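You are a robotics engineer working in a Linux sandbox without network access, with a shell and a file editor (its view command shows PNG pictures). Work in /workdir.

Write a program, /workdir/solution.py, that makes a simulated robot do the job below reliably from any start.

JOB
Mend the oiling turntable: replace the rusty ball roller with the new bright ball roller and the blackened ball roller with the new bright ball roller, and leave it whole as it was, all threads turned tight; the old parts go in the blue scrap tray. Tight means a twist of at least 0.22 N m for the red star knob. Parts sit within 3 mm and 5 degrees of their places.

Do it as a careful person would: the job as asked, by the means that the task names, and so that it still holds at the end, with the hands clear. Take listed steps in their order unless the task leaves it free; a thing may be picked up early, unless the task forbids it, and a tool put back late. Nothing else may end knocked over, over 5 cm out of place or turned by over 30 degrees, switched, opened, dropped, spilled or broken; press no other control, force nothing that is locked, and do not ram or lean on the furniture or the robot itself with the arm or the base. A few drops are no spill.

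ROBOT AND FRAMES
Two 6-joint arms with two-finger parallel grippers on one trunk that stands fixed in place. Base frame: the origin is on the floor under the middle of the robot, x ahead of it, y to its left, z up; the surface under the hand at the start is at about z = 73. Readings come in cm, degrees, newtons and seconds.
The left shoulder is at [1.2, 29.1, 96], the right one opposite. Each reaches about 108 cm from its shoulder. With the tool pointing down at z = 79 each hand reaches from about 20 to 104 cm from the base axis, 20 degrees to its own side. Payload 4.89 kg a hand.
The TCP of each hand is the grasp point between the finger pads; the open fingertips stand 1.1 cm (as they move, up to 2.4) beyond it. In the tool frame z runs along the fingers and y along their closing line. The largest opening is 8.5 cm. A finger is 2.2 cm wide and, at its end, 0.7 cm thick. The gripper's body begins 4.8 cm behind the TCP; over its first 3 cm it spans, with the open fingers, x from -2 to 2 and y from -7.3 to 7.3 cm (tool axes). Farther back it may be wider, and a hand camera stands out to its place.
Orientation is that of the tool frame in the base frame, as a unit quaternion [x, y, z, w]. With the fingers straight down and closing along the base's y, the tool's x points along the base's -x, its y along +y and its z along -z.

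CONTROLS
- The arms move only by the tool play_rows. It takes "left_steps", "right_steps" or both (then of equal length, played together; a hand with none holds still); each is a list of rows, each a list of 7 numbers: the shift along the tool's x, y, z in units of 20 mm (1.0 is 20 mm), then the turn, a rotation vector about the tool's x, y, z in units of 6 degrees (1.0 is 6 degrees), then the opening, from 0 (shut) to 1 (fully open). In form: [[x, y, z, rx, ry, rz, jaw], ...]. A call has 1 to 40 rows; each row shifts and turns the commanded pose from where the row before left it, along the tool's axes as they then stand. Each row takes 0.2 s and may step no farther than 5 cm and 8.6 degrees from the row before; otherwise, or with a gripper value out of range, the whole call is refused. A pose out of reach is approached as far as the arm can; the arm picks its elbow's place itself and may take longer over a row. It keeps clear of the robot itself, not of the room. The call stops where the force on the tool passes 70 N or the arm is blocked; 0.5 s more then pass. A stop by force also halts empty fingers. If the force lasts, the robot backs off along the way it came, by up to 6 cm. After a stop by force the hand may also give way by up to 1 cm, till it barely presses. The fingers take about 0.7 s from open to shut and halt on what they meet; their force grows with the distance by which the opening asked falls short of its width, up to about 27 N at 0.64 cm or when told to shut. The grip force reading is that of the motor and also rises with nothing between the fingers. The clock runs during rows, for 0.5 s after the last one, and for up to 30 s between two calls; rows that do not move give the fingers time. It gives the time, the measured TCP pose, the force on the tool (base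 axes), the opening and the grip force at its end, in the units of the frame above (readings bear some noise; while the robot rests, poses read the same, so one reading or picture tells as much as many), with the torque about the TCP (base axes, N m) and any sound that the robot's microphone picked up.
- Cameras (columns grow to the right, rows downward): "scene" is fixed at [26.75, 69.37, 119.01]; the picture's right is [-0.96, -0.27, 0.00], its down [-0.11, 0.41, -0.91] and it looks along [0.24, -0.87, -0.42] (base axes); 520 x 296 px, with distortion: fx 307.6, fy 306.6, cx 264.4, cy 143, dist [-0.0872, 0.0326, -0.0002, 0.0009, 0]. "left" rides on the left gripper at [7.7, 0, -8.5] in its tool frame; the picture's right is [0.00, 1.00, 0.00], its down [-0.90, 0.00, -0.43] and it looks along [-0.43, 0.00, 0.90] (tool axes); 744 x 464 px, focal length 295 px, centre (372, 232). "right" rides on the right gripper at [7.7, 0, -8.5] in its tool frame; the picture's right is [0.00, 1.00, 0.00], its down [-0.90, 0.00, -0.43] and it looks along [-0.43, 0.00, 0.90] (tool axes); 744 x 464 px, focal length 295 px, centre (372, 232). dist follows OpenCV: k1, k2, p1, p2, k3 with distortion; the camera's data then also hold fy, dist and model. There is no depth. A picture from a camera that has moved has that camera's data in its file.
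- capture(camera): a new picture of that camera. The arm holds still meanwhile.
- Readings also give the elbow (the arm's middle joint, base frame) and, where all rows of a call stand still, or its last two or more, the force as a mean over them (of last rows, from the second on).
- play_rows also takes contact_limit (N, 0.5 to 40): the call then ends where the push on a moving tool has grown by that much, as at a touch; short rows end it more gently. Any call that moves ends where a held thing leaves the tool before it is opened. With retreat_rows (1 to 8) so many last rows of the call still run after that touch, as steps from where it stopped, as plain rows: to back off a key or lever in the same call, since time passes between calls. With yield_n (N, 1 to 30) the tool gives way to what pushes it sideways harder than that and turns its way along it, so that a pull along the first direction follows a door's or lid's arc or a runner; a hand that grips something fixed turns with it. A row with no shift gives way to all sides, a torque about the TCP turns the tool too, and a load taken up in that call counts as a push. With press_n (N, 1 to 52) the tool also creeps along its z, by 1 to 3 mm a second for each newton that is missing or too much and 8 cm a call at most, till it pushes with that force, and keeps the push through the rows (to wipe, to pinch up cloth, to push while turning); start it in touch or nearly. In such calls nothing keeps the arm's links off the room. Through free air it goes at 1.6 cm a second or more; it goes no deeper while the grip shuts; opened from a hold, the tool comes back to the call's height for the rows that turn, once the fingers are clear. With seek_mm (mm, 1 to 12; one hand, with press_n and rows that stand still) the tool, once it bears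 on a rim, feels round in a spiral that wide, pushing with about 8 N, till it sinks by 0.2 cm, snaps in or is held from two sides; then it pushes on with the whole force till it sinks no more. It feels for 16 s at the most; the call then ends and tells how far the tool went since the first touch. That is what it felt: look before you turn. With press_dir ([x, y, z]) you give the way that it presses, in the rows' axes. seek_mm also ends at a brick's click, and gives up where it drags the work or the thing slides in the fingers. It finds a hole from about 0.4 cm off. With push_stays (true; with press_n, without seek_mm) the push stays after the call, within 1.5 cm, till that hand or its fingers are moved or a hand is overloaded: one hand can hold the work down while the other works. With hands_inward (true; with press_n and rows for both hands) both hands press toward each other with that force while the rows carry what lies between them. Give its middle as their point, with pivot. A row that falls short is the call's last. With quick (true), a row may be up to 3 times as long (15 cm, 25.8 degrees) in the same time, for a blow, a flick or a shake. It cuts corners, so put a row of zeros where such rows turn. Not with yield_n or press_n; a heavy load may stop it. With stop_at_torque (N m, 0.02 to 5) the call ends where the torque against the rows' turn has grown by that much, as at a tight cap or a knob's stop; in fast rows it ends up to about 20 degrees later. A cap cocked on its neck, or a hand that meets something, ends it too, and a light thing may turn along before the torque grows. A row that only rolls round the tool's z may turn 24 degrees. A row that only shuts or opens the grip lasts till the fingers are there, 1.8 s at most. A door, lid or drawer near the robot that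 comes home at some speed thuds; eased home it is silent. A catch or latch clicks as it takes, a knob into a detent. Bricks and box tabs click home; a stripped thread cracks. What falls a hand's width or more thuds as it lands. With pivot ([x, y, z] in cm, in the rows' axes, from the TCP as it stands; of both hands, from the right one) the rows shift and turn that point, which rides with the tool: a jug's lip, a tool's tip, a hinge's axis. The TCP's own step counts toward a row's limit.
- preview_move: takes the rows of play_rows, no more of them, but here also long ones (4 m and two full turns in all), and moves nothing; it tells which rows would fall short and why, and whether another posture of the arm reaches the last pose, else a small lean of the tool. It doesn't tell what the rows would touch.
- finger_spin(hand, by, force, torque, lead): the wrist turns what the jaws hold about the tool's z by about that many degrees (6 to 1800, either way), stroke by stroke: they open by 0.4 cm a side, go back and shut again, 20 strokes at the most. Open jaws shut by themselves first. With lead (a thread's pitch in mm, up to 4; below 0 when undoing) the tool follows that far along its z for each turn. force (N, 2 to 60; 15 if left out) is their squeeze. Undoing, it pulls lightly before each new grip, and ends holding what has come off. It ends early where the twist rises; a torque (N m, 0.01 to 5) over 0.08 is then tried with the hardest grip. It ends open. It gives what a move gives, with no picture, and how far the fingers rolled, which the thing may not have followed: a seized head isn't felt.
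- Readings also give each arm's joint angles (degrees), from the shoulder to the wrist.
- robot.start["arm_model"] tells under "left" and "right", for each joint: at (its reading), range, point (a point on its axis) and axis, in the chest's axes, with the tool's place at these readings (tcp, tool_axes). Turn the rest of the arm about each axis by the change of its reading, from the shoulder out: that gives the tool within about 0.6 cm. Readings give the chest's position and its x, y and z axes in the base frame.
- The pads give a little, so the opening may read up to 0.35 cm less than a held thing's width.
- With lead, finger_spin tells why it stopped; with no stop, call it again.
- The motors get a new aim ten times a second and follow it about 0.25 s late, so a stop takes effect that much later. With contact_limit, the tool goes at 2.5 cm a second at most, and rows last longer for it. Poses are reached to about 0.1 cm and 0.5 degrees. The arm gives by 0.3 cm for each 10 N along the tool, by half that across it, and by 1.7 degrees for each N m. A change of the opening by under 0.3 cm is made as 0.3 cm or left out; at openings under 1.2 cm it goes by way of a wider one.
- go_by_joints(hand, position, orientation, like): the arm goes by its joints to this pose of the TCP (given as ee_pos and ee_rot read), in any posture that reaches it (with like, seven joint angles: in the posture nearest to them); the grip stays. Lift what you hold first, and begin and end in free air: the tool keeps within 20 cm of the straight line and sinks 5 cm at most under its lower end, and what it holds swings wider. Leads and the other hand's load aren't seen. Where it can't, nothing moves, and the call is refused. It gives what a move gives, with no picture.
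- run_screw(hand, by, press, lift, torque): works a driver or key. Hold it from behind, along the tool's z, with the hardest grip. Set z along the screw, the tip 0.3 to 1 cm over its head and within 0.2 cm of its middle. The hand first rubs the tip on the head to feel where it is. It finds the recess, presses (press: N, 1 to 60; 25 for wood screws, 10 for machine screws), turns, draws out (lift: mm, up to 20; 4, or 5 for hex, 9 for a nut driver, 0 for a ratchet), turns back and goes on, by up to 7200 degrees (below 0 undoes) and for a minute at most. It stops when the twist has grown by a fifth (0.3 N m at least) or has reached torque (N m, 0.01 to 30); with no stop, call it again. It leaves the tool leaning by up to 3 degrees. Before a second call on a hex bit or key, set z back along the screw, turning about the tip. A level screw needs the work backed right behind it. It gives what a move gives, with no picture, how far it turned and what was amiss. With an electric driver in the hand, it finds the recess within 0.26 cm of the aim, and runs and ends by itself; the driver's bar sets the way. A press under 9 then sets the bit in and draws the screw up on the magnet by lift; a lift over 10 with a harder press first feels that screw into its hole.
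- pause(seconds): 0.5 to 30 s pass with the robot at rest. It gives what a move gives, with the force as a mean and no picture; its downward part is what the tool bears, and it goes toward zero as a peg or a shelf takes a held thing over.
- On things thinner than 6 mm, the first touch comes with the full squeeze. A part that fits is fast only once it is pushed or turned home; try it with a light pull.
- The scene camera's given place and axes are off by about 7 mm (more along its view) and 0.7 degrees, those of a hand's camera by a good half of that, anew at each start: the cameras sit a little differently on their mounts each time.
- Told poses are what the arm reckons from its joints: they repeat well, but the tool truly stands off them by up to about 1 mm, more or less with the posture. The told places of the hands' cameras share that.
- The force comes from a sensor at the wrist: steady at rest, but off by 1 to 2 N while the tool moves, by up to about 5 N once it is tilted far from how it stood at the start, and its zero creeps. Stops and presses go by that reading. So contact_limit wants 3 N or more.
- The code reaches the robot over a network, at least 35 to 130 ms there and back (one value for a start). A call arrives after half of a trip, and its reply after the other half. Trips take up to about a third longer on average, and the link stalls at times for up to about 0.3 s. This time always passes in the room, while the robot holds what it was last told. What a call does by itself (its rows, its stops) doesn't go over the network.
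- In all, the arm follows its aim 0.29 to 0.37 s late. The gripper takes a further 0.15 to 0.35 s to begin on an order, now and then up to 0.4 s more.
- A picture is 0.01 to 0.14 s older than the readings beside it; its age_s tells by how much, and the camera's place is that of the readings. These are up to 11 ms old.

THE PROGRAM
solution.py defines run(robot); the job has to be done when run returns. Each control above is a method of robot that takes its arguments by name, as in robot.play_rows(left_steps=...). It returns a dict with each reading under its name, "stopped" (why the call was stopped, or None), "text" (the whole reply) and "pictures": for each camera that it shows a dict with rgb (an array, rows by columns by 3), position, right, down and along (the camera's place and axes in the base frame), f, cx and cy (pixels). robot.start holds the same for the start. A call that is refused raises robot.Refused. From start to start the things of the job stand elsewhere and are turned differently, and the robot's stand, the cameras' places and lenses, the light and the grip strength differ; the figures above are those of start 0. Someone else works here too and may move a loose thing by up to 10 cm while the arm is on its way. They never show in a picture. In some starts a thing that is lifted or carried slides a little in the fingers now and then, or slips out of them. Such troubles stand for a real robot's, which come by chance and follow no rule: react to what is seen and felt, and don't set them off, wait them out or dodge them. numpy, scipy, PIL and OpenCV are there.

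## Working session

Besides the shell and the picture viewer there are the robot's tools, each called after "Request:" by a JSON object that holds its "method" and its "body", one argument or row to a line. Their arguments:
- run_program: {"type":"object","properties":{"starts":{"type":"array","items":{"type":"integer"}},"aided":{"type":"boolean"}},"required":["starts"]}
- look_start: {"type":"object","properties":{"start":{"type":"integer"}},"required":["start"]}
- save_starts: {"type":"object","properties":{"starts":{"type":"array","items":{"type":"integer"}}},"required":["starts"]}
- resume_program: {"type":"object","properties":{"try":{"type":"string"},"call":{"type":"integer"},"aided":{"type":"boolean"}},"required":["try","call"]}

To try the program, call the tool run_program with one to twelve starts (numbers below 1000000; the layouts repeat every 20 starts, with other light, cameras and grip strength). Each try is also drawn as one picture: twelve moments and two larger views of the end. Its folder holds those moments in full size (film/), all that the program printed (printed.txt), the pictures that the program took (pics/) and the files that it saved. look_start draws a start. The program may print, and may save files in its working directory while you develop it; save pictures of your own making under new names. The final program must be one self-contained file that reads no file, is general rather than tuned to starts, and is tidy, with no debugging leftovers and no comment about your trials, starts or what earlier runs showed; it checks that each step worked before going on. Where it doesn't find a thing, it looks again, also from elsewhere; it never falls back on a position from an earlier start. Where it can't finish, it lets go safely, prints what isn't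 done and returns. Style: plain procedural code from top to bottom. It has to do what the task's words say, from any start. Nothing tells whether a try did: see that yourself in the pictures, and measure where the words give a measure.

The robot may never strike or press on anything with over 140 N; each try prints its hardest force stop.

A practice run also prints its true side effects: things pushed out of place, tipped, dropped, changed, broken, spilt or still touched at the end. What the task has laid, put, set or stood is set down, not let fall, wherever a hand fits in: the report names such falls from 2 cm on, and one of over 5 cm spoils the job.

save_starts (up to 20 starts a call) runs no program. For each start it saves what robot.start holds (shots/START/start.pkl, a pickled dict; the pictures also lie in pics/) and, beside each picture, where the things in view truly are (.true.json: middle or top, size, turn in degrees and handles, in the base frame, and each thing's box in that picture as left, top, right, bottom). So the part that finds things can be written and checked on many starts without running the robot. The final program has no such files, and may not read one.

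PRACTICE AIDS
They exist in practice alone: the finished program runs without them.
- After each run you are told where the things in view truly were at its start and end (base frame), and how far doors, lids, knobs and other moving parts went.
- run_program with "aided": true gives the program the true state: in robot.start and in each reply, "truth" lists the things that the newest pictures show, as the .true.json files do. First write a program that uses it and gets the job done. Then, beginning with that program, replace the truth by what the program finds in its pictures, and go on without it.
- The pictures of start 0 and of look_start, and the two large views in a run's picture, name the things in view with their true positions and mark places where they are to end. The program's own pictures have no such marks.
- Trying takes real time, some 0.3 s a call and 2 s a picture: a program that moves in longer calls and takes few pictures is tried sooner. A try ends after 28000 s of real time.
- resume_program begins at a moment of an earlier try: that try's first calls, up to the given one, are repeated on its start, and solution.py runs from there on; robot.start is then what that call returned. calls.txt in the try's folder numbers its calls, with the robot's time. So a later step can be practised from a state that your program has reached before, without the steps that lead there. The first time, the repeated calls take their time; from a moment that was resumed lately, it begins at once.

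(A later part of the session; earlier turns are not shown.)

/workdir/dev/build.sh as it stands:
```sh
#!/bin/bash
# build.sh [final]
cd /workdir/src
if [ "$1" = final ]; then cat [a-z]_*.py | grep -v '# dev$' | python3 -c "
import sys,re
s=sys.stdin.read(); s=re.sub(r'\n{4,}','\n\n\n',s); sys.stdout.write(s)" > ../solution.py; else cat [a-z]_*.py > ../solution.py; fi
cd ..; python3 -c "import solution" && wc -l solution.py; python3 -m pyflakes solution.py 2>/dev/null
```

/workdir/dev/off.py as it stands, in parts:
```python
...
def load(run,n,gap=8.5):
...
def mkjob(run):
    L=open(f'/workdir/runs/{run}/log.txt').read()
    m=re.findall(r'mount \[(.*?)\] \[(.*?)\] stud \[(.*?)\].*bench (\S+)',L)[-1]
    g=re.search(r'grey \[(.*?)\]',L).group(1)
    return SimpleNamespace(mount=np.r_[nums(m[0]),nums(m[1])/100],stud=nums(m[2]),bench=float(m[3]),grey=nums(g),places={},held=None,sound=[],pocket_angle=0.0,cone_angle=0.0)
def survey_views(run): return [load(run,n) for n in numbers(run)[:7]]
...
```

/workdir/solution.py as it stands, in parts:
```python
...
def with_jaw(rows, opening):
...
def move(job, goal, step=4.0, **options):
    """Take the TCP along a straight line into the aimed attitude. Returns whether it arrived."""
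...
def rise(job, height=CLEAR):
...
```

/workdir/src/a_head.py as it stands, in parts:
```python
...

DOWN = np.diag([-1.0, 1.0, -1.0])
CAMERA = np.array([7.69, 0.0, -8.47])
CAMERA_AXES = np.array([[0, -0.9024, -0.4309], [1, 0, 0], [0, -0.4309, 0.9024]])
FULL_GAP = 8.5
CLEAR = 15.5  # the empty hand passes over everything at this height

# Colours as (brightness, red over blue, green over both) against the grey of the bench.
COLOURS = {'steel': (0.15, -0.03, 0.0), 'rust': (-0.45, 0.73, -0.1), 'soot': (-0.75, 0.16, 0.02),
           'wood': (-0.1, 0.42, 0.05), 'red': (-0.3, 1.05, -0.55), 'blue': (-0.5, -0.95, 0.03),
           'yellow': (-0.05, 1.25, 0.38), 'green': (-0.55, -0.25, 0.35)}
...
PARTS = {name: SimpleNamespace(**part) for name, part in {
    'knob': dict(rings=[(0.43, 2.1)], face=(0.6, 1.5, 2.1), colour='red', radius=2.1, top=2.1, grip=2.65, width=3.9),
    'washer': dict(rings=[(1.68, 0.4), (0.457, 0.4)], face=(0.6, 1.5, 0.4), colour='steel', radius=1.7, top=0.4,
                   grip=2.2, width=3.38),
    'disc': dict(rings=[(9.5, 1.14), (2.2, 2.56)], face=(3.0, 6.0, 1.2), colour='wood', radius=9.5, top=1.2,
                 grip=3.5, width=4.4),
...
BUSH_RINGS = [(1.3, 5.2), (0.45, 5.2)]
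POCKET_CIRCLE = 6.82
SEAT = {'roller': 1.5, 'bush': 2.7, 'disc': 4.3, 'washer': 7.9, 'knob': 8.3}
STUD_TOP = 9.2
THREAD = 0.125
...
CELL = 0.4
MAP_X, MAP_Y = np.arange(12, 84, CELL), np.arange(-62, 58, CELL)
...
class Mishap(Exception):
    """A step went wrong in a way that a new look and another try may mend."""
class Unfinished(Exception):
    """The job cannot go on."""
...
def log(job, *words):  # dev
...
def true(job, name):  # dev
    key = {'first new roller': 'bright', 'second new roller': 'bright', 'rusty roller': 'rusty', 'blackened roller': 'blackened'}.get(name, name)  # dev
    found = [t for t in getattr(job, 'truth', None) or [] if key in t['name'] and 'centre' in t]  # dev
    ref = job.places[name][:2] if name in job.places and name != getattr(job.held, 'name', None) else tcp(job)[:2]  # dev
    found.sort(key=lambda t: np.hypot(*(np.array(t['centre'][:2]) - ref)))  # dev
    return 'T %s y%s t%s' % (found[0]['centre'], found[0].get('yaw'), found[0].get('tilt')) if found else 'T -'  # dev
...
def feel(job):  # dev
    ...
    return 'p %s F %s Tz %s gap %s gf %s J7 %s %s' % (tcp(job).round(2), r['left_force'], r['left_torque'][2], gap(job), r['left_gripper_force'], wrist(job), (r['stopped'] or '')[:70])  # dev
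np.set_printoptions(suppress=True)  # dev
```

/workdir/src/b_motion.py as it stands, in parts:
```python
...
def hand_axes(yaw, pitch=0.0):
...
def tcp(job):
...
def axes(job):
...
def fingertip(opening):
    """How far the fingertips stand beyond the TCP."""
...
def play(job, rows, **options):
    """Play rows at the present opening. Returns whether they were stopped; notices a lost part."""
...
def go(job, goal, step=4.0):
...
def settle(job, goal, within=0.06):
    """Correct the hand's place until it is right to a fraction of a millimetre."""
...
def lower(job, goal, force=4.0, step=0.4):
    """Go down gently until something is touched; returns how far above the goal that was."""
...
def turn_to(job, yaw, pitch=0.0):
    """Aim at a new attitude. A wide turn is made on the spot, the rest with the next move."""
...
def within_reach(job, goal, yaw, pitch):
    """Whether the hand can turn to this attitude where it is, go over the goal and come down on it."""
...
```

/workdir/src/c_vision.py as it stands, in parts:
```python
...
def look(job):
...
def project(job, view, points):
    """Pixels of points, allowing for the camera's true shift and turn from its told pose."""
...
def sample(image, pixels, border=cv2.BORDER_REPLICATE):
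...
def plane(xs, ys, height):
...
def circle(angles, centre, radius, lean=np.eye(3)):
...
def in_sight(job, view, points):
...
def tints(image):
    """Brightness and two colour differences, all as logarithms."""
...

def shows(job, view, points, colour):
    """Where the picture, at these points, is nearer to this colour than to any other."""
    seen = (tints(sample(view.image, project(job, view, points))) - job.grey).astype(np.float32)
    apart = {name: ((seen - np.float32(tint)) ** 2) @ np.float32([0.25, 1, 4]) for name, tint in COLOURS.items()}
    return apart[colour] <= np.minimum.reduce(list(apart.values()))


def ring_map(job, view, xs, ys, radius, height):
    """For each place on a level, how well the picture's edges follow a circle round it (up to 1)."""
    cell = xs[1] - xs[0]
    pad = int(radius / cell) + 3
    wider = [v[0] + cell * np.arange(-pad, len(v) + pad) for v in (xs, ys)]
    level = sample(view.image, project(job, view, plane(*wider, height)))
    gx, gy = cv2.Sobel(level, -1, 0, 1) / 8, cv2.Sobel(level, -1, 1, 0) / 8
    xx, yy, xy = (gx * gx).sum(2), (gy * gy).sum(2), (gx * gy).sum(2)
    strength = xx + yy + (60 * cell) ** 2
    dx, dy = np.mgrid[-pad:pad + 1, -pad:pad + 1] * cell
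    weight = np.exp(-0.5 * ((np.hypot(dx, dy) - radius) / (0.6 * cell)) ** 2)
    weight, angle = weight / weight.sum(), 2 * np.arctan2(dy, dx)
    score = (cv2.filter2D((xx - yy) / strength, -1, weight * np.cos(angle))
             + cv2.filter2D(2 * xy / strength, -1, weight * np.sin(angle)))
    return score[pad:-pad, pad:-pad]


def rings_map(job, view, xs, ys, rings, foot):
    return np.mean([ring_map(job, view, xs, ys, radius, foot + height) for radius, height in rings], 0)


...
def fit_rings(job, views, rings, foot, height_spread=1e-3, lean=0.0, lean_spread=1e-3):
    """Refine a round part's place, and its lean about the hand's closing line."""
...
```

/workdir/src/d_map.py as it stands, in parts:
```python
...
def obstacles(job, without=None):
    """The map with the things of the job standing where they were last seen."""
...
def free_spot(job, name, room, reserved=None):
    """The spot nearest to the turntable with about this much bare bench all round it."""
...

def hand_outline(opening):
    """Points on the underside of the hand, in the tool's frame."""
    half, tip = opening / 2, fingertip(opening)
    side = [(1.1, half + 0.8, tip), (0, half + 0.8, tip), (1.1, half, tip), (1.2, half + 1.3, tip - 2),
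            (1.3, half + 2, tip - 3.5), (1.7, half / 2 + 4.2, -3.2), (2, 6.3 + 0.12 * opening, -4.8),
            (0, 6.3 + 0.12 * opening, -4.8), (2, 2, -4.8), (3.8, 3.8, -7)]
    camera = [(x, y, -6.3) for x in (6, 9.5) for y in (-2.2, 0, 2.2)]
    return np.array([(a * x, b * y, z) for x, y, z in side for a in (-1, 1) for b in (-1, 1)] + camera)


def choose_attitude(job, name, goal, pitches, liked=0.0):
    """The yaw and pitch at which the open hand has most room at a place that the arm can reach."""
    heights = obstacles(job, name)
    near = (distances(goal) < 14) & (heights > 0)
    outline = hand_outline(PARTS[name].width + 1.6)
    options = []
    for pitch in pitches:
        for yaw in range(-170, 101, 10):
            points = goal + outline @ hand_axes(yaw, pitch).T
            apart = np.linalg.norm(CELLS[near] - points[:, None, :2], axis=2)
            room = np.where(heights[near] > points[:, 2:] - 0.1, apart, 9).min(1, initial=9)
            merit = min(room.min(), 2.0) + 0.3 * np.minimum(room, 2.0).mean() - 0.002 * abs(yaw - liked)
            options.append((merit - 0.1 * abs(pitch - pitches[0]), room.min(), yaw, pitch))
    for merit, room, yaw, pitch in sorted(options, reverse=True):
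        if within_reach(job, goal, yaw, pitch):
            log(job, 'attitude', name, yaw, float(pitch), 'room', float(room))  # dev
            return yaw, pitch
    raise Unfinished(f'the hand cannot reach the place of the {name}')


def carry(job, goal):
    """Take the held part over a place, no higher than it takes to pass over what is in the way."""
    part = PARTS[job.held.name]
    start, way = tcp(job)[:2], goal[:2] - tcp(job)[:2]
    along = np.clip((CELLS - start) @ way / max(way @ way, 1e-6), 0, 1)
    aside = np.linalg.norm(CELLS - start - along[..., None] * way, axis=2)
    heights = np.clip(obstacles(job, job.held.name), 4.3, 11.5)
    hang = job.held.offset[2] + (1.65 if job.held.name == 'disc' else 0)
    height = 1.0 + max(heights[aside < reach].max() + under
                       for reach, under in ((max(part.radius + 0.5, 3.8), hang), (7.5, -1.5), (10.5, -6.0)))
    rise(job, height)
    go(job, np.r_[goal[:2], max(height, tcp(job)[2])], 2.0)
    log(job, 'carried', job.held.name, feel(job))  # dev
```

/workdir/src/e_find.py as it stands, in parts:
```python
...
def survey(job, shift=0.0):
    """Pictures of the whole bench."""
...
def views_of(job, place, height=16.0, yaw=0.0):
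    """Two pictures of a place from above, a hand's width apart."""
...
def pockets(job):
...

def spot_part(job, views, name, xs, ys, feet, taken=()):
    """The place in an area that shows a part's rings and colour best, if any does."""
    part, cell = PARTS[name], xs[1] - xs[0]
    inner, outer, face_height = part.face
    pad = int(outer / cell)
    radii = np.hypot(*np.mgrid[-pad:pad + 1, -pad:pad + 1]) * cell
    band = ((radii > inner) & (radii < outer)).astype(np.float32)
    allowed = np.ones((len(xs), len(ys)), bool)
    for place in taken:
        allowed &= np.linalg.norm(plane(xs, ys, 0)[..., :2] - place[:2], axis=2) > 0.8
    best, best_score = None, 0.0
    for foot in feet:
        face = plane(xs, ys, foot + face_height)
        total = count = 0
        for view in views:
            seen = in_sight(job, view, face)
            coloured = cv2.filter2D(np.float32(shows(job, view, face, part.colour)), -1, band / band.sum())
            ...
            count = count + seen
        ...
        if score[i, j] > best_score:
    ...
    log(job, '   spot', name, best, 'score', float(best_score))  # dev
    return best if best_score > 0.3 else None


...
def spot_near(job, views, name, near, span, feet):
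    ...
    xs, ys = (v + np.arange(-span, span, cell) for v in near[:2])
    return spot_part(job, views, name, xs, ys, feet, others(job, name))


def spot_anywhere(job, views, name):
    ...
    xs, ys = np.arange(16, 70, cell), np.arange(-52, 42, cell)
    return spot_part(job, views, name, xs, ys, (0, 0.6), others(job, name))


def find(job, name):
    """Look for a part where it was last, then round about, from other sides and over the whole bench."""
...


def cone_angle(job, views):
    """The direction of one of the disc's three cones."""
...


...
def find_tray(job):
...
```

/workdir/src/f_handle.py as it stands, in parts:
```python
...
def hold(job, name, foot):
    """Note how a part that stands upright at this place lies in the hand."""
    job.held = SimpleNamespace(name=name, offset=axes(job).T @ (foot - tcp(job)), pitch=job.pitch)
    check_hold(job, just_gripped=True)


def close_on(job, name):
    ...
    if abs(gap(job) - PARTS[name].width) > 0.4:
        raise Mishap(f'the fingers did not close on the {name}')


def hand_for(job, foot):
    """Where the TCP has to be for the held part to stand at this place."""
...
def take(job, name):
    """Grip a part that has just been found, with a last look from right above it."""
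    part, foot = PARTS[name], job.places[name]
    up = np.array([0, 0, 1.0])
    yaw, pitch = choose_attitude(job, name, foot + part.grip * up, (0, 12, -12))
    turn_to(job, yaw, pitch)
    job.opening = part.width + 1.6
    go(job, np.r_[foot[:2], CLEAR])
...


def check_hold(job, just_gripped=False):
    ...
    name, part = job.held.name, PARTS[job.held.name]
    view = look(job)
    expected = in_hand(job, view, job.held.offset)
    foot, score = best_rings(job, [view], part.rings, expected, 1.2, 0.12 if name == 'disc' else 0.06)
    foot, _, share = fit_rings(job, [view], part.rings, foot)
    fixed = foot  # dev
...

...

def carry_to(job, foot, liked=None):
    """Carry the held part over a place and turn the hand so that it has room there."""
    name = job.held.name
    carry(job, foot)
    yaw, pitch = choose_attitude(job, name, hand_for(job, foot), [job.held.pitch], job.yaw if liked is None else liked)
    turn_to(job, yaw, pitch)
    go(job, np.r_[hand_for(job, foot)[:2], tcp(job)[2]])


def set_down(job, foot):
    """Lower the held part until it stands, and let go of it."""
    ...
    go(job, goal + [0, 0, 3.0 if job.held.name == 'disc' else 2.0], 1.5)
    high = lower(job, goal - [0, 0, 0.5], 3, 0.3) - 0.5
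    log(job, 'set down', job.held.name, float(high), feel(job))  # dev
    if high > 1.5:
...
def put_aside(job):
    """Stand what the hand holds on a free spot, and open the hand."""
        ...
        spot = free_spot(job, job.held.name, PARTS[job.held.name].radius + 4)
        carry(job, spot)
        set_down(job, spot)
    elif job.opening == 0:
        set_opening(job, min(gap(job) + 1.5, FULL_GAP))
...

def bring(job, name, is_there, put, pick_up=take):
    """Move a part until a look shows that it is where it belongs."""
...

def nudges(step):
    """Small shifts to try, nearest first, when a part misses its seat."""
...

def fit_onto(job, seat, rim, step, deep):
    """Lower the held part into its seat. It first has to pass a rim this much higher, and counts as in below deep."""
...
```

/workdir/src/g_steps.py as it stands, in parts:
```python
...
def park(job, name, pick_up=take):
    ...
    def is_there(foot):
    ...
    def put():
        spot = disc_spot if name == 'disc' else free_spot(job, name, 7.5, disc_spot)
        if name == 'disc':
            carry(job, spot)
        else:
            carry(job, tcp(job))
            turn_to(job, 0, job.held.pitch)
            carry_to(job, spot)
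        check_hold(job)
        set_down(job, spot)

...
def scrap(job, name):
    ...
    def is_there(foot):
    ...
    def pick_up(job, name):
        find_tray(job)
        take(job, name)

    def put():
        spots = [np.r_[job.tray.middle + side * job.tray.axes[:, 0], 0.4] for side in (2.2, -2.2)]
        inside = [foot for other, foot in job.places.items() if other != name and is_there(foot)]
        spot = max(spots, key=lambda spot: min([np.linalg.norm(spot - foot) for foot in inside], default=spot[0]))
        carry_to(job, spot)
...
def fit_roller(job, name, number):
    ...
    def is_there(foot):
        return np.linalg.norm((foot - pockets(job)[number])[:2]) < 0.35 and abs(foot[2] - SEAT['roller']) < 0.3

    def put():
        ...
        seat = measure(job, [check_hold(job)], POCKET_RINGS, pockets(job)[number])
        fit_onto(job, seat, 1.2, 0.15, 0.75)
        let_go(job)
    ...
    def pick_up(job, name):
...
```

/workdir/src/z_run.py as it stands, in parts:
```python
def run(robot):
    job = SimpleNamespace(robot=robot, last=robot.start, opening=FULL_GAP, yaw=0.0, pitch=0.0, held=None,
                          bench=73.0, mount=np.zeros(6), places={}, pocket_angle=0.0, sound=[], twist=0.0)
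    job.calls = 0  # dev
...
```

View /workdir/dev/a.png

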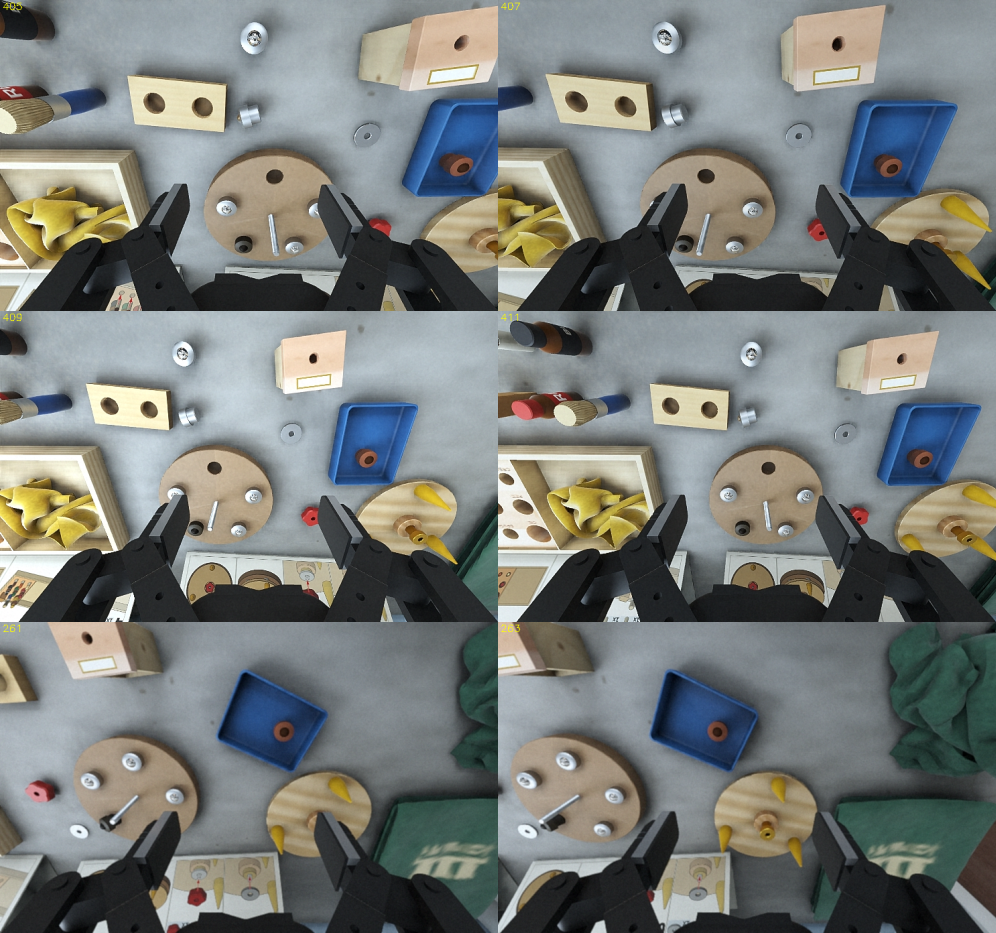

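```bash
cd /workdir; cp -r src src_v1; python3 - <<'EOF'
import re
p='src/c_vision.py'; s=open(p).read()
old=s[s.index("def ring_map("):s.index("def rings_map(")]
new='''def edge_map(job, view, xs, ys, height):
    """The picture's edges laid out on a level: the cosine and sine of twice their angle, faded where they are weak."""
    level = sample(view.image, project(job, view, plane(xs, ys, height)))
    gx, gy = cv2.Sobel(level, -1, 0, 1) / 8, cv2.Sobel(level, -1, 1, 0) / 8
    xx, yy, xy = (gx * gx).sum(2), (gy * gy).sum(2), (gx * gy).sum(2)
    strength = xx + yy + np.float32(60 * (xs[1] - xs[0])) ** 2
    return (xx - yy) / strength, 2 * xy / strength


def ring_map(job, view, xs, ys, radius, height):
    """For each place on a level, how well the picture's edges follow a circle round it (up to 1)."""
    cell = xs[1] - xs[0]
    pad = int(radius / cell) + 3
    cosine, sine = edge_map(job, view, *[v[0] + cell * np.arange(-pad, len(v) + pad) for v in (xs, ys)], height)
    dx, dy = np.mgrid[-pad:pad + 1, -pad:pad + 1] * cell
    weight = np.exp(-0.5 * ((np.hypot(dx, dy) - radius) / (0.6 * cell)) ** 2)
    weight, angle = weight / weight.sum(), 2 * np.arctan2(dy, dx)
    score = cv2.filter2D(cosine, -1, weight * np.cos(angle)) + cv2.filter2D(sine, -1, weight * np.sin(angle))
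    return score[pad:-pad, pad:-pad]


'''
s=s.replace(old,new); open(p,'w').write(s)
EOF
cat > src/e_fallen.py <<'EOF'


# ---------------------------------------------------------------- a roller in any attitude

def directions(count):
    """Unit vectors spread evenly over the sphere."""
    up, around = np.linspace(-1, 1, count), 2.39996 * np.arange(count)
    return np.c_[np.sqrt(1 - up ** 2) * np.cos(around), np.sqrt(1 - up ** 2) * np.sin(around), up]


def roller_outlines(poles, eye):
    """For each direction of a roller's axis, the short strokes that outline it as seen from the side of eye.

    Returns their middles, counted from the middle of the flange, and their extents (zero where hidden).
    """
    pole = poles[:, None]
    side = np.cross(pole, eye) + 1e-9
    lean, facing = np.linalg.norm(side, axis=2, keepdims=True), pole @ eye[:, None]
    side, front = side / lean, np.cross(side / lean, pole)
    angles = np.linspace(0, 2 * np.pi, 48, endpoint=False)[:, None]
    cos, sin = np.cos(angles), np.sin(angles)
    cap = facing + 0.33 * lean * sin
    points, strokes = [], []
    for radius, height, seen in ((0.71, 2.45, cap > 0.15), (1.4, 2.22, (sin > 0) | (cap > 0)),
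                                 (1.4, 1.2, (sin > 0) | (facing < 0) & ((abs(cos) > 0.79) | (lean < 0.25))),
                                 (1.1, 0.0, (facing < 0) | (lean * sin > 0.25 * facing))):
        points.append((height - FLANGE) * pole + radius * (cos * side + sin * front))
        strokes.append(seen * radius * angles[1] * (cos * front - sin * side))
    heights = np.arange(0.08, 2.2, 0.16)[:, None]
    for sign in (-1, 1):
        points.append((heights - FLANGE) * pole + sign * np.where(heights > 1.2, 1.4, 1.1) * side)
        strokes.append(((heights > 1.2) | ((1.2 - heights) * lean > 0.87 * facing)) * 0.16 * pole)
    return np.concatenate(points, 1), np.concatenate(strokes, 1)


def outline_scores(job, view, poles, middles, cell):
    """How well the picture's edges follow a roller's outline, for each axis and each of some close-lying middles."""
    centre = middles.mean(0)
    camera = view.position - [0, 0, job.bench]
    eye = (camera - centre) / np.linalg.norm(camera - centre)
    points, strokes = (v[..., :2] - v[..., 2:] * eye[:2] / eye[2] for v in roller_outlines(poles, eye))
    strokes = strokes @ [1, 1j]
    weights = -strokes ** 2 / (abs(strokes) + 1e-9) / abs(strokes).sum(1, keepdims=True)
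    spots = (camera + (middles - camera) * (centre[2] - camera[2]) / (middles[:, 2:] - camera[2]))[:, :2]
    cells, spot_cells = np.rint(points / cell).astype(int), np.rint((spots - spots.min(0)) / cell).astype(int)
    pad = abs(cells).max()
    xs, ys = (low + cell * np.arange(-pad, count + pad + 1) for low, count in zip(spots.min(0), spot_cells.max(0)))
    edges = cv2.GaussianBlur(np.dstack(edge_map(job, view, xs, ys, centre[2])), (0, 0), 0.6)
    stencils = np.zeros((len(poles), 2 * pad + 1, 2 * pad + 1), np.complex64)
    np.add.at(stencils, (np.arange(len(poles))[:, None], cells[..., 0] + pad, cells[..., 1] + pad), weights)
    return np.array([cv2.matchTemplate(edges, np.dstack([stencil.real, stencil.imag]), cv2.TM_CCORR)[tuple(spot_cells.T)]
                     for stencil in stencils])


def roller_pose(job, views, name, near, span, depth, poles):
    """The best score, flange middle and axis for a roller within span of a point and depth of its height."""
    cell = 0.07 if span < 1 else 0.12
    steps = np.arange(-span, span, cell)
    middles = np.concatenate([plane(near[0] + steps, near[1] + steps, near[2] + up).reshape(-1, 3)
                              for up in np.arange(-depth, depth + 0.01, 2.5 * cell)])
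    views = [view for view in views if in_sight(job, view, near[None, None]).all()]
    patch = near + plane(np.arange(-span - 1, span + 1, 0.2), np.arange(-span - 1, span + 1, 0.2), 0)
    if len(views) < 2 or not all(shows(job, view, patch, PARTS[name].colour).sum() > 30 for view in views):
        return 0.0, near, poles[0]
    score = np.mean([outline_scores(job, view, poles, middles, cell) for view in views], 0)
    coloured = np.mean([sample(cv2.blur(np.float32(colour_mask(job, view.image, PARTS[name].colour)), (15, 15)),
                               project(job, view, middles.reshape(-1, len(steps), 3))).ravel() for view in views], 0)
    score *= np.minimum(coloured / 0.5, 1)
    for place in others(job, name):
        score *= np.linalg.norm(middles[:, :2] - place[:2], axis=1) > 2.0
    i, j = np.unravel_index(score.argmax(), score.shape)
    return score[i, j], middles[j], poles[i]


def spot_roller(job, views, name, near, span):
    """Search an area for a roller that may lie any way. Returns its score, the middle of its flange and its axis."""
    shifts = 5.0 * np.arange(-(span // 5), span // 5 + 1)
    rough = [roller_pose(job, views, name, tile, 2.5, 1.8, directions(200))
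             for tile in plane(near[0] + shifts, near[1] + shifts, 2.9).reshape(-1, 3)]
    fine = [roller_pose(job, views, name, middle, 0.7, 0.7, directions(1000))
            for _, middle, _ in sorted(rough, key=lambda found: -found[0])[:4]]
    log(job, '   rough', [(round(float(a), 2), b.round(1).tolist()) for a, b, _ in sorted(rough, key=lambda found: -found[0])[:4]], 'fine', [(round(float(a), 2), b.round(2).tolist(), c.round(2).tolist()) for a, b, c in fine])  # dev
    return max(fine, key=lambda found: found[0])
EOF
python3 - <<'EOF'
p='/workdir/src/c_vision.py'; s=open(p).read()
old=s[s.index("def shows("):s.index("def edge_map(")]
new='''def colour_mask(job, image, colour):
    """Where an image is nearer to this colour than to any other."""
    seen = (tints(image) - job.grey).astype(np.float32)
    apart = {name: ((seen - np.float32(tint)) ** 2) @ np.float32([0.25, 1, 4]) for name, tint in COLOURS.items()}
    return apart[colour] <= np.minimum.reduce(list(apart.values()))


def shows(job, view, points, colour):
    return colour_mask(job, sample(view.image, project(job, view, points)), colour)


'''
s=s.replace(old,new); open(p,'w').write(s)
p='/workdir/src/a_head.py'; s=open(p).read()
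s=s.replace("POCKET_CIRCLE = 6.82\n","POCKET_CIRCLE = 6.82\nFLANGE = 1.71  # the middle of a roller's flange, over its foot\n"); open(p,'w').write(s)
EOF
grep -E "BASE|let go|FOUND second" runs/016_start36/log.txt | head -12 | cut -c1-160
cat > dev/t_pose.py <<'EOF'
exec(open('/workdir/dev/off.py').read())
def case(run,ns,name,near,span,taken=[]):
    job=mkjob(run); job.verbose=True
    global others
    others=lambda job,name:[np.array(t) for t in taken]
    vs=[load(run,n) for n in ns]; t=time.time()
    r=spot_roller(job,vs,name,np.array(near),span); print(run,ns,name,round(time.time()-t,1),'s')
job=mkjob('016_start36'); job.pocket_angle=float(re.findall(r'BASE \[.*?\] (\S+)',open('/workdir/runs/016_start36/log.txt').read())[-1])
P=pockets(job); print(P)
S=[p for p in P if np.linalg.norm(p[:2]-[43.05,-17.1])>1 and np.linalg.norm(p[:2]-[55,-20])>3]
case('016_start36',[405,407],'first new roller',[34.7,-17.3,0],5,S)
case('016_start36',[405,407],'first new roller',[34.7,-17.3,0],14,S)
case('016_start36',[409,411],'first new roller',[34.7,-17.3,0],14,S)
case('016_start28',[257,259],'blackened roller',[53.5,-3.7,0],5)
case('016_start28',[257,259],'blackened roller',[53.5,-3.7,0],14)
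EOF
python3 dev/t_pose.py
```

```text
 177.5 #112 let go knob [54.37  0.76 -0.01] p [54.16  0.71  2.64] F [-0.2, -0.3, 0.5] Tz 0.01 gap 5.28 gf 0.1 J7 28.2 
 209.5 #139 let go washer [38.03 -4.84  0.09] p [38.23 -4.66  2.35] F [-0.6, -0.3, 0.4] Tz 0.02 gap 4.84 gf 0.0 J7 -108.3 
 244.3 #164 let go disc [55.67 19.58 -0.07] p [55.96 19.29  3.46] F [-0.1, -0.4, -0.1] Tz 0.01 gap 5.8 gf 0.1 J7 -19.7 
 255.7 #174 BASE [ 50.09 -17.18  -0.  ] 35.0 ['steel', 'steel', 'rust', 'steel', 'soot'] T [50.1, -17.2, 77.6] y-91.0 t0
 284.7 #198 let go rusty roller [41.86  7.51  0.38] p [41.73  7.52  4.13] F [-0.6, -0.1, 0.6] Tz 0.02 gap 4.15 gf 0.1 J7 28.5 
 294.5 #207 BASE [ 50.1  -17.18  -0.  ] 35.0 ['steel', 'steel', None, 'steel', 'soot'] T [50.1, -17.2, 77.6] y-91.0 t0
 404.0 #293 let go first new roller [ 34.78 -17.26  -0.13] p [ 34.5  -17.32   3.59] F [-0.8, -0.2, 0.2] Tz 0.01 gap 4.15 gf 0.0 J7 52.7 
 518.0 #387 let go first new roller [ 34.85 -17.25  -0.09] p [ 34.71 -17.29   3.74] F [-0.6, 0.0, 0.4] Tz 0.01 gap 4.15 gf 0.1 J7 52.3 
[[ 55.68661694 -13.2782087    1.5       ]
 [ 48.10602497 -10.66800156   1.5       ]
 [ 43.28103872 -17.07097459   1.5       ]
 [ 47.87962519 -23.63843669   1.5       ]
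 [ 55.54669418 -21.29437846   1.5       ]]
   rough [(0.64, [27.2, -19.9, 1.7]), (0.57, [27.2, -19.8, 1.7]), (0.4, [35.0, -20.2, 1.1]), (0.35, [34.6, -19.7, 1.1])] fine [(0.73, [27.13, -20.09, 1.7], [0.12, 0.15, 0.98]), (0.73, [27.13, -20.08, 1.7], [0.12, 0.15, 0.98]), (0.48, [35.52, -20.87, 1.45], [0.32, -0.95, 0.02]), (0.37, [35.16, -19.89, 1.63], [-0.23, 0.97, -0.06])]
016_start36 [405, 407] first new roller 12.4 s
   rough [(0.64, [27.2, -19.9, 1.7]), (0.61, [27.1, -20.1, 1.4]), (0.57, [27.2, -19.8, 1.7]), (0.55, [27.1, -19.8, 1.4])] fine [(0.73, [27.13, -20.09, 1.7], [0.12, 0.15, 0.98]), (0.74, [27.19, -20.05, 1.75], [0.12, 0.15, 0.98]), (0.73, [27.13, -20.08, 1.7], [0.12, 0.15, 0.98]), (0.74, [27.19, -20.01, 1.75], [0.12, 0.04, 0.99])]
016_start36 [405, 407] first new roller 19.0 s
   rough [(0.65, [27.2, -20.1, 2.3]), (0.63, [27.1, -20.1, 1.7]), (0.56, [27.2, -19.8, 2.0]), (0.54, [26.9, -19.8, 1.1])] fine [(0.73, [27.13, -20.05, 1.78], [0.12, 0.04, 0.99]), (0.76, [27.19, -20.05, 1.7], [0.12, 0.04, 0.99]), (0.77, [27.2, -20.08, 1.83], [0.02, 0.06, 1.0]), (0.76, [27.16, -20.08, 1.63], [0.12, 0.04, 0.99])]
016_start36 [409, 411] first new roller 20.2 s
   rough [(0.68, [53.5, -4.3, 3.8]), (0.1, [58.2, 3.2, 3.8]), (0.0, [48.5, -8.7, 2.9]), (0.0, [48.5, -3.7, 2.9])] fine [(0.81, [53.52, -4.21, 3.98], [0.02, -0.49, 0.87]), (0.0, [58.16, 3.24, 3.8], [0.0, 0.0, -1.0]), (0.0, [48.5, -8.7, 2.9], [0.0, 0.0, -1.0]), (0.0, [48.5, -3.7, 2.9], [0.0, 0.0, -1.0])]
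016_start28 [257, 259] blackened roller 3.2 s
   rough [(0.68, [53.5, -4.3, 3.8]), (0.42, [65.9, -0.2, 4.7]), (0.34, [42.3, 2.0, 2.3]), (0.28, [49.5, 8.1, 2.0])] fine [(0.81, [53.52, -4.21, 3.98], [0.02, -0.49, 0.87]), (0.25, [65.5, 0.25, 4.88], [-0.74, 0.02, -0.68]), (0.0, [42.32, 2.04, 2.3], [0.0, 0.0, -1.0]), (0.0, [49.48, 8.12, 2.0], [0.0, 0.0, -1.0])]
016_start28 [257, 259] blackened roller 11.0 s
```

```bash
cd /workdir; cat > dev/t_draw.py <<'EOF'
exec(open('/workdir/dev/off.py').read())
def overlay(job,v,middle,pole,half=40,k=4):
    cam=v.position-[0,0,job.bench]; eye=(cam-middle)/np.linalg.norm(cam-middle)
    p,s=roller_outlines(np.array([pole]),eye); c=project(job,v,middle).round().astype(int)
    pad=cv2.copyMakeBorder(v.rgb[...,::-1],half,half,half,half,cv2.BORDER_CONSTANT)
    im=cv2.resize(pad[c[1]:c[1]+2*half,c[0]:c[0]+2*half],None,fx=k,fy=k,interpolation=cv2.INTER_CUBIC); raw=im.copy()
    for q,t in zip(p[0],s[0]):
        if np.linalg.norm(t)>0:
            x=(project(job,v,middle+q)-c+half+0.5)*k; cv2.circle(im,tuple(x.round().astype(int)),1,(0,0,255),-1)
    return raw,im
if __name__=='__main__':
    job=mkjob('016_start36'); ims=[]
    for n in (405,407,409): ims+=overlay(job,load('016_start36',n),np.array([35.52,-20.87,1.45]),[0.32,-0.95,0.02],30,5)
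    cv2.imwrite('/workdir/dev/a.png',tile(ims[0::2]+ims[1::2],3))
    v=load('016_start36',405); print(job.grey)
EOF
python3 dev/t_draw.py
```

```text
[ 5.07 -0.08  0.02]
```

View /workdir/dev/a.png

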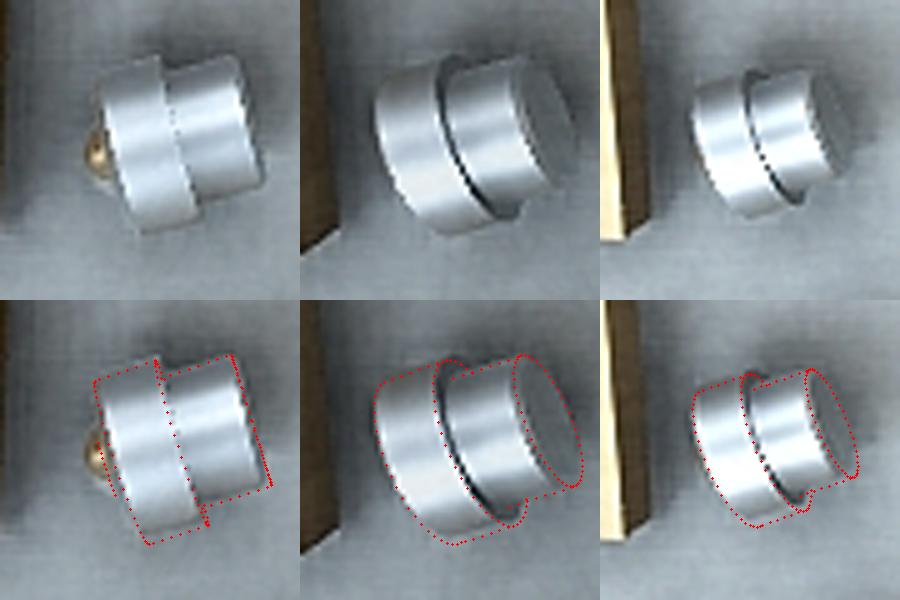

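```bash
cd /workdir; mv src/e_fallen.py src/e_roller.py; python3 - <<'EOF'
def sub(p,a,b,new):
    p='/workdir/src/'+p; s=open(p).read(); i=s.index(a); j=s.index(b,i+1) if b else len(s); open(p,'w').write(s[:i]+new+s[j:])
def rep(p,a,b):
    p='/workdir/src/'+p; s=open(p).read(); assert s.count(a)==1,(a,s.count(a)); open(p,'w').write(s.replace(a,b))
rep('a_head.py',"DOWN = np.diag([-1.0, 1.0, -1.0])\n","UP = np.array([0, 0, 1.0])\nDOWN = np.diag([-1.0, 1.0, -1.0])\n")
rep('a_head.py',"FULL_GAP = 8.5\n","FULL_GAP = 8.5\nYAWS = range(-170, 101, 10)\nPITCH_RANGE = (-45, 33)  # positive is toward the camera's side\n")
sub('d_map.py','def hand_outline','def carry(','''def hand_outline(opening):
    """Points on the underside of the hand and round the wrist, in the tool's frame."""
    half, tip = opening / 2, fingertip(opening)
    side = [(1.1, half + 0.8, tip), (0, half + 0.8, tip), (1.1, half, tip), (1.2, half + 1.3, tip - 2),
            (1.3, half + 2, tip - 3.5), (1.7, half / 2 + 4.2, -3.2), (2, 6.3 + 0.12 * opening, -4.8),
            (0, 6.3 + 0.12 * opening, -4.8), (2, 2, -4.8), (3.8, 3.8, -7)]
    arm = [(4.5, 2.5, -10.5), (5, 2.5, -14), (6, 3, -18), (9, 2, -22), (8, 7, -22), (12, 3, -24)]
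    camera = [(x, y, -6.3) for x in (6, 9.5) for y in (-2.2, 0, 2.2)]
    return np.array([(a * x, b * y, z) for x, y, z in side + arm for a in (-1, 1) for b in (-1, 1)] + camera)


def all_round(pitches, liked=0.0):
    return [(yaw, pitch, 0.002 * abs(yaw - liked) + 0.1 * abs(pitch - pitches[0])) for pitch in pitches for yaw in YAWS]


def choose_attitude(job, name, point, offset, attitudes, enough=2.0):
    """Of some (yaw, pitch, dislike), the one in reach that gives the open hand most room.

    The hand is to bring the place at offset, in the tool's frame, to the point.
    """
    heights = obstacles(job, name)
    levels = np.unique(heights)
    room_over = CELL * np.array([ndimage.distance_transform_edt(heights <= level) for level in levels])
    outline = hand_outline(PARTS[name].width + 1.6) - offset
    options = []
    for yaw, pitch, dislike in attitudes:
        x, y, z = (point + outline @ hand_axes(yaw, pitch).T).T
        level = np.searchsorted(levels[1:], z - 0.1)
        room = ndimage.map_coordinates(room_over, [level, (x - MAP_X[0]) / CELL, (y - MAP_Y[0]) / CELL], order=1, mode='nearest')
        options.append((min(room.min(), enough) + 0.4 * np.minimum(room, enough).mean() - dislike, room.min(), yaw, pitch))
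    for _, room, yaw, pitch in sorted(options, reverse=True):
        if within_reach(job, point - hand_axes(yaw, pitch) @ offset, yaw, pitch):
            log(job, 'attitude', name, float(yaw), float(pitch), 'room', float(room))  # dev
            return yaw, pitch
    raise Unfinished(f'the hand cannot reach the place of the {name}')


''')
rep('e_find.py',"axis=2) > 0.8\n","axis=2) > 2.0\n")
rep('e_find.py',"    return best if best_score > 0.3 else None","    return best if best_score > (0.3 if 'roller' not in name else 0.45 if len(xs) > 60 else 0.64) else None")
sub('e_find.py','def find(job','def cone_angle','''def spot_again(job, views, name, near, span):
    """A part's place within span of a point (None if it is not there). Notes the axis of a roller that has fallen over."""
    job.poles.pop(name, None)
    if span > 30:
        foot = spot_anywhere(job, views, name)
    else:
        feet = near[2] + np.array([-0.6, -0.3, 0, 0.3, 0.6]) if span < 3 else np.arange(0, 9.1, 0.5)
        foot = spot_near(job, views, name, near, span, feet[feet > -0.2])
    if foot is None and 'roller' in name:
        score, middle, pole = spot_roller(job, views, name, near, span)
        if score > 0.38:
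            foot = middle - FLANGE * UP
            if pole[2] < np.cos(np.radians(10)):
                job.poles[name] = pole
    return foot


def find(job, name):
    """Look for a part where it was last, then round about, from other sides and over the whole bench."""
    near, close = job.places[name], 16 + 4 * (name == 'disc')
    for span, yaw in ((2, 0), (14, 0), (14, 80), (14, -90), (40, 0)):
        if span > 30:
            views, near = survey(job), np.array([45.0, -5.0, 0.0])
        else:
            views = views_of(job, near, close + 6 * (span > 3), yaw)
        foot = spot_again(job, views, name, near, span)
        if foot is not None and span > 3:
            views = views_of(job, foot, close, yaw)
            foot = spot_again(job, views, name, foot, 2)
        if foot is not None:
            job.places[name] = foot if name in job.poles else fit_rings(job, views, PARTS[name].rings, foot, 1.0)[0]
            log(job, 'FOUND', name, job.places[name], job.poles.get(name, ''), true(job, name))  # dev
            if name == 'disc':
                job.cone_angle = cone_angle(job, views)
            return job.places[name]
    raise Unfinished(f'the {name} is nowhere to be seen')


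''')
rep('f_handle.py',"offset=axes(job).T @ (foot - tcp(job)), pitch=job.pitch)","offset=axes(job).T @ (foot - tcp(job)), pitch=job.pitch, upright=True)")
rep('f_handle.py',"    up = np.array([0, 0, 1.0])\n    yaw, pitch = choose_attitude(job, name, foot + part.grip * up, (0, 12, -12))\n    turn_to(job, yaw, pitch)\n","    turn_to(job, *choose_attitude(job, name, foot + part.grip * UP, np.zeros(3), all_round((0, 12, -12))))\n")
p='/workdir/src/f_handle.py'; s=open(p).read().replace('* up','* UP'); open(p,'w').write(s)
rep('f_handle.py',"> 0.4:\n        raise Mishap(f'the fingers did not","> 0.45:\n        raise Mishap(f'the fingers did not")
rep('f_handle.py',"    view = look(job)\n    expected =","    view = look(job)\n    if not job.held.upright:\n        return view\n    expected =")
sub('f_handle.py','def carry_to','def set_down','''def carry_to(job, foot, liked=None):
    """Carry the held part over a place and turn the hand so that it has room there."""
    carry(job, foot)
    attitudes = all_round([job.held.pitch], job.yaw if liked is None else liked)
    if job.held.name != 'disc':
        turn_to(job, *choose_attitude(job, job.held.name, foot, job.held.offset, attitudes))
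    go(job, np.r_[hand_for(job, foot)[:2], tcp(job)[2]])


''')
rep('f_handle.py',"        carry(job, spot)\n        set_down(job, spot)\n    elif","        carry_to(job, spot)\n        set_down(job, spot)\n    elif")
rep('f_handle.py',"    high = lower(job, goal - [0, 0, 0.5], 3, 0.3) - 0.5\n","    high = lower(job, goal - UP, 3, 0.3) - 1\n")
sub('f_handle.py','def bring','def nudges','''def take_fallen(job, name, lean):
    """Grip a roller that lies or leans, across its flange or, where there is no room for that, by its ends.

    With lean, the hand comes from the side of the ball if it can. Returns the pitch at which
    the roller would stand upright in the hand (None if held by its ends) and the way its ball points.
    """
    width, middle, pole = PARTS[name].width, job.places[name] + FLANGE * UP, job.poles[name]
    tilt, toward = np.degrees([np.arccos(pole[2]), np.arctan2(pole[1], pole[0])])
    attitudes = [(toward + 180 * k, 0.0, 0.35 - 0.02 * (k % 2 == 0)) for k in range(-2, 2)]
    if lean:
        attitudes += [(toward + 180 * k, np.clip(tilt if k % 2 else -tilt, *PITCH_RANGE), 0.0) for k in range(-2, 2)]
    if abs(tilt - 90) < 22:
        attitudes += [(toward + 180 * k + 90, 0.0, 0.55) for k in range(-2, 2)]
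    attitudes = [(yaw, pitch, dislike + 0.0002 * abs(yaw)) for yaw, pitch, dislike in attitudes if -215 < yaw < 145]
    yaw, pitch = choose_attitude(job, name, middle, (fingertip(width) - 0.6) * UP, attitudes, 0.9)
    side = round(np.cos(np.radians(yaw - toward)))
    along = hand_axes(yaw, pitch)[:, 2]
    goal = middle - (side == 0) * 0.3 * pole - (fingertip(width) - 0.6) * along
    turn_to(job, yaw, pitch)
    job.opening = width + 1.6
    go(job, np.r_[(goal - 2.5 * along)[:2], CLEAR])
    go(job, goal - 2.5 * along + 3 * UP)
    if lower(job, goal - 2.5 * along) > 0.4 or lower(job, goal, 3, 0.3) > 0.45:
        raise Mishap(f'a finger met something beside the {name}')
    close_on(job, name)
    job.held = SimpleNamespace(name=name, offset=axes(job).T @ (middle - tcp(job)) + FLANGE * UP, pitch=0.0, upright=False)
    go(job, goal - 1.5 * along + UP, 0.7)
    job.pitch = 0.0
    go(job, tcp(job) + 2 * UP, 0.7)
    return pitch - side * tilt if side else None, toward


def stand_up(job, name):
    """Set a fallen roller on its foot by leaning the hand over, or else lay it where there is room for that."""
    upright, toward = take_fallen(job, name, lean=True)
    spot = free_spot(job, name, 11)
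    if upright is not None and abs(upright - np.clip(upright, *PITCH_RANGE)) < 22:
        job.held.pitch = np.clip(upright, *PITCH_RANGE)
        job.held.offset += FLANGE * (-hand_axes(0, job.held.pitch).T @ UP - UP)
        carry_to(job, spot)
    else:
        pitch = 0.0 if upright is None else np.clip(upright - 90 * np.sign(upright), *PITCH_RANGE)
        turn = job.yaw - toward
        carry(job, spot)
        leans = [(yaw, PITCH_RANGE[0], 0.002 * abs(yaw)) for yaw in YAWS if (yaw + turn + 170) % 360 <= 270]
        yaw, _ = choose_attitude(job, name, spot + 2.6 * UP, np.zeros(3), leans)
        turn_to(job, (yaw + turn + 170) % 360 - 170, pitch)
        job.held.offset += FLANGE * (-hand_axes(0, pitch).T @ UP - UP)
        go(job, np.r_[hand_for(job, spot)[:2], tcp(job)[2]])
    set_down(job, spot)


def bring(job, name, is_there, put, pick_up=take):
    """Move a part until a look shows that it is where it belongs."""
    for _ in range(12):
        try:
            put_aside(job)
            if is_there(find(job, name)):
                return
            if name in job.poles and 'new' in name:
                stand_up(job, name)
            else:
                pick_up(job, name)
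                put()
        except Mishap as mishap:
            print(f'Trying again: {mishap}.')
            log(job, 'MISHAP', mishap, feel(job))  # dev
    raise Unfinished(f'the {name} could not be brought to its place')


''')
sub('f_handle.py','def fit_onto',None,'''def fit_onto(job, seat, rim, step, deep, pushes=()):
    """Lower the held part into its seat. It first has to pass a rim this much higher, and counts as in below deep."""
    for nudge in nudges(step):
        goal = hand_for(job, seat) + nudge
        settle(job, goal + [0, 0, rim + 0.4])
        high = lower(job, goal - [0, 0, 0.3], 3.5, 0.15) - 0.3
        log(job, 'fit', job.held.name, 'nudge', nudge, 'high', float(high), feel(job))  # dev
        for push in pushes:
            if 0.15 < high < rim + 0.1:
                play(job, [np.zeros(6)] * 5, press_n=push, press_dir=[*map(float, -UP @ axes(job))])
                high = tcp(job)[2] - goal[2]
                log(job, 'pushed', push, 'high', float(high), feel(job))  # dev
        if high < deep:
            return
        go(job, tcp(job) + [0, 0, 0.5])
    raise Mishap(f'the {job.held.name} does not go onto its seat')
''')
rep('g_steps.py',"        find_tray(job)\n        take(job, name)\n","        find_tray(job)\n        if name in job.poles:\n            take_fallen(job, name, lean=False)\n        else:\n            take(job, name)\n")
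rep('g_steps.py',"for side in (2.2, -2.2)]","for side in (2.2, -2.2, 3.9, -3.9)]")
rep('g_steps.py',"spot = max(spots, key=lambda spot: min([np.linalg.norm(spot - foot) for foot in inside], default=spot[0]))","spot = max(spots, key=lambda spot: min([4.0] + [np.linalg.norm((spot - foot)[:2]) for foot in inside]))")
rep('g_steps.py',"        return np.linalg.norm((foot - pockets(job)[number])[:2]) < 0.35 and abs(foot[2] - SEAT['roller']) < 0.3","        off = foot - pockets(job)[number]\n        return name not in job.poles and np.linalg.norm(off[:2]) < 0.35 and abs(off[2]) < 0.3")
rep('g_steps.py',"fit_onto(job, seat, 1.2, 0.15, 0.75)","fit_onto(job, seat, 1.2, 0.15, 0.6, (8, 14))")
rep('g_steps.py',"        if name == 'disc':\n            carry(job, spot)\n        else:\n            carry(job, tcp(job))\n            turn_to(job, 0, job.held.pitch)\n            carry_to(job, spot)\n","        if name != 'disc':\n            carry(job, tcp(job))\n            turn_to(job, 0, job.held.pitch)\n        carry_to(job, spot)\n")
rep('z_run.py',"places={}, pocket_angle","places={}, poles={}, pocket_angle")
EOF
grep -h -A1 "spot .*new" runs/01[46]_start*/log.txt | grep "spot .*new" | awk '{print $NF}' | sort -n | head -60 | tr '\n' ' '; bash dev/build.sh; sed -i 's/places={}, pocket_angle/places={}, poles={}, pocket_angle/' dev/exp_head.py; sed -i 's/places={},held/places={},poles={},held/' dev/off.py
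```

```text
0.05 0.16 0.35 0.36 0.36 0.37 0.37 0.38 0.58 0.6 0.61 0.62 0.63 0.63 0.64 0.64 0.64 0.64 0.64 0.64 0.64 0.64 0.65 0.65 0.65 0.65 0.65 0.66 0.66 0.66 0.66 0.67 0.67 0.67 0.67 0.67 0.67 0.68 0.69 0.69 0.69 0.69 0.69 0.69 0.69 0.69 0.7 0.72 0.77 0.78 0.78 0.78 0.79 0.79 0.79 0.79 0.8 0.8 0.8 0.8 1363 solution.py
```

```bash
cd /workdir; cat > dev/edit.py <<'EOF'
def sub(p,a,b,new):
    p='/workdir/src/'+p; s=open(p).read(); i=s.index(a); j=s.index(b,i+1) if b else len(s); open(p,'w').write(s[:i]+new+s[j:])
def rep(p,a,b):
    p='/workdir/src/'+p; s=open(p).read(); assert s.count(a)==1,(a,s.count(a)); open(p,'w').write(s.replace(a,b))
EOF
python3 - <<'EOF'
exec(open('/workdir/dev/edit.py').read())
rep('e_find.py',"def spot_part(job, views, name, xs, ys, feet, taken=()):","def spot_part(job, views, name, xs, ys, feet, close=False):")
rep('e_find.py',"    for place in taken:\n","    for place in others(job, name):\n")
rep('e_find.py',"    return best if best_score > (0.3 if 'roller' not in name else 0.45 if len(xs) > 60 else 0.64) else None","    enough = 0.3 if 'roller' not in name else 0.66 if close else 0.45\n    return best if best_score > enough else None")
rep('e_find.py',"feet, others(job, name))\n","feet, close=span < 3)\n")
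rep('e_find.py',"(0, 0.6), others(job, name))\n","(0, 0.6))\n")
sub('f_handle.py',"    spot = free_spot(job, name, 11)\n","def bring",'''    can_stand = upright is not None and abs(upright - np.clip(upright, *PITCH_RANGE)) < 22
    if upright is not None:
        job.held.pitch = np.clip(upright if can_stand else upright - 90 * np.sign(upright), *PITCH_RANGE)
    job.held.offset -= FLANGE * (UP + UP @ hand_axes(0, job.held.pitch))
    spot = free_spot(job, name, 11)
    if can_stand:
        carry_to(job, spot)
    else:
        carry(job, spot)
        turn = job.yaw - toward
        leans = [(yaw, PITCH_RANGE[0], 0.002 * abs(yaw)) for yaw in YAWS if (yaw + turn + 170) % 360 <= 270]
        yaw, _ = choose_attitude(job, name, spot + 2.6 * UP, np.zeros(3), leans)
        turn_to(job, (yaw + turn + 170) % 360 - 170, job.held.pitch)
        go(job, np.r_[hand_for(job, spot)[:2], tcp(job)[2]])
    set_down(job, spot)


''')
rep('d_map.py',"    rise(job, height)\n    go(job, np.r_[goal[:2], max(height","    dev_drop(job, goal, height)  # dev\n    rise(job, height)\n    go(job, np.r_[goal[:2], max(height")
rep('a_head.py',"np.set_printoptions(suppress=True)  # dev\n","""np.set_printoptions(suppress=True)  # dev
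DROPS = {'rusty roller': 2, 'blackened roller': 2, 'first new roller': 2, 'second new roller': 2}  # dev
def dev_drop(job, goal, height):  # dev
    name = job.held.name  # dev
    if not DROPS.get(name) or not job.held.upright: return  # dev
    if not hasattr(job, 'rng'): job.rng = np.random.default_rng(int(abs(job.mount[0]) * 1e6))  # dev
    DROPS[name] -= 1; u = job.rng.random(6); start = tcp(job)  # dev
    rise(job, start[2] + (height - start[2]) * (0.45 + 0.55 * u[0] if u[1] < 0.6 else 1))  # dev
    if u[1] >= 0.6: go(job, np.r_[start[:2] + u[2] * (goal - start)[:2], tcp(job)[2]], 2.0)  # dev
    if name != 'disc': job.pitch = float(-30 + 50 * u[3]); go(job, tcp(job) + [u[4] - 0.5, u[5] - 0.5, 0.5])  # dev
    log(job, 'DROPPING', name, feel(job))  # dev
    job.robot.play_rows(left_steps=with_jaw([np.zeros(6)], PARTS[name].width + 1.5)); job.calls += 1  # dev
    job.pitch = 0.0; move(job, tcp(job) + [0, 0, 3])  # dev
""")
rep('a_head.py',"if name in job.places and name != getattr","if name in job.places and name != getattr")
EOF
bash dev/build.sh; sed -n '/^def take_fallen/,/^def bring/p' solution.py | head -5
```

```text
1377 solution.py
def take_fallen(job, name, lean):
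    """Grip a roller that lies or leans, across its flange or, where there is no room for that, by its ends.

    With lean, the hand comes from the side of the ball if it can. Returns the pitch at which
    the roller would stand upright in the hand (None if held by its ends) and the way its ball points.
```

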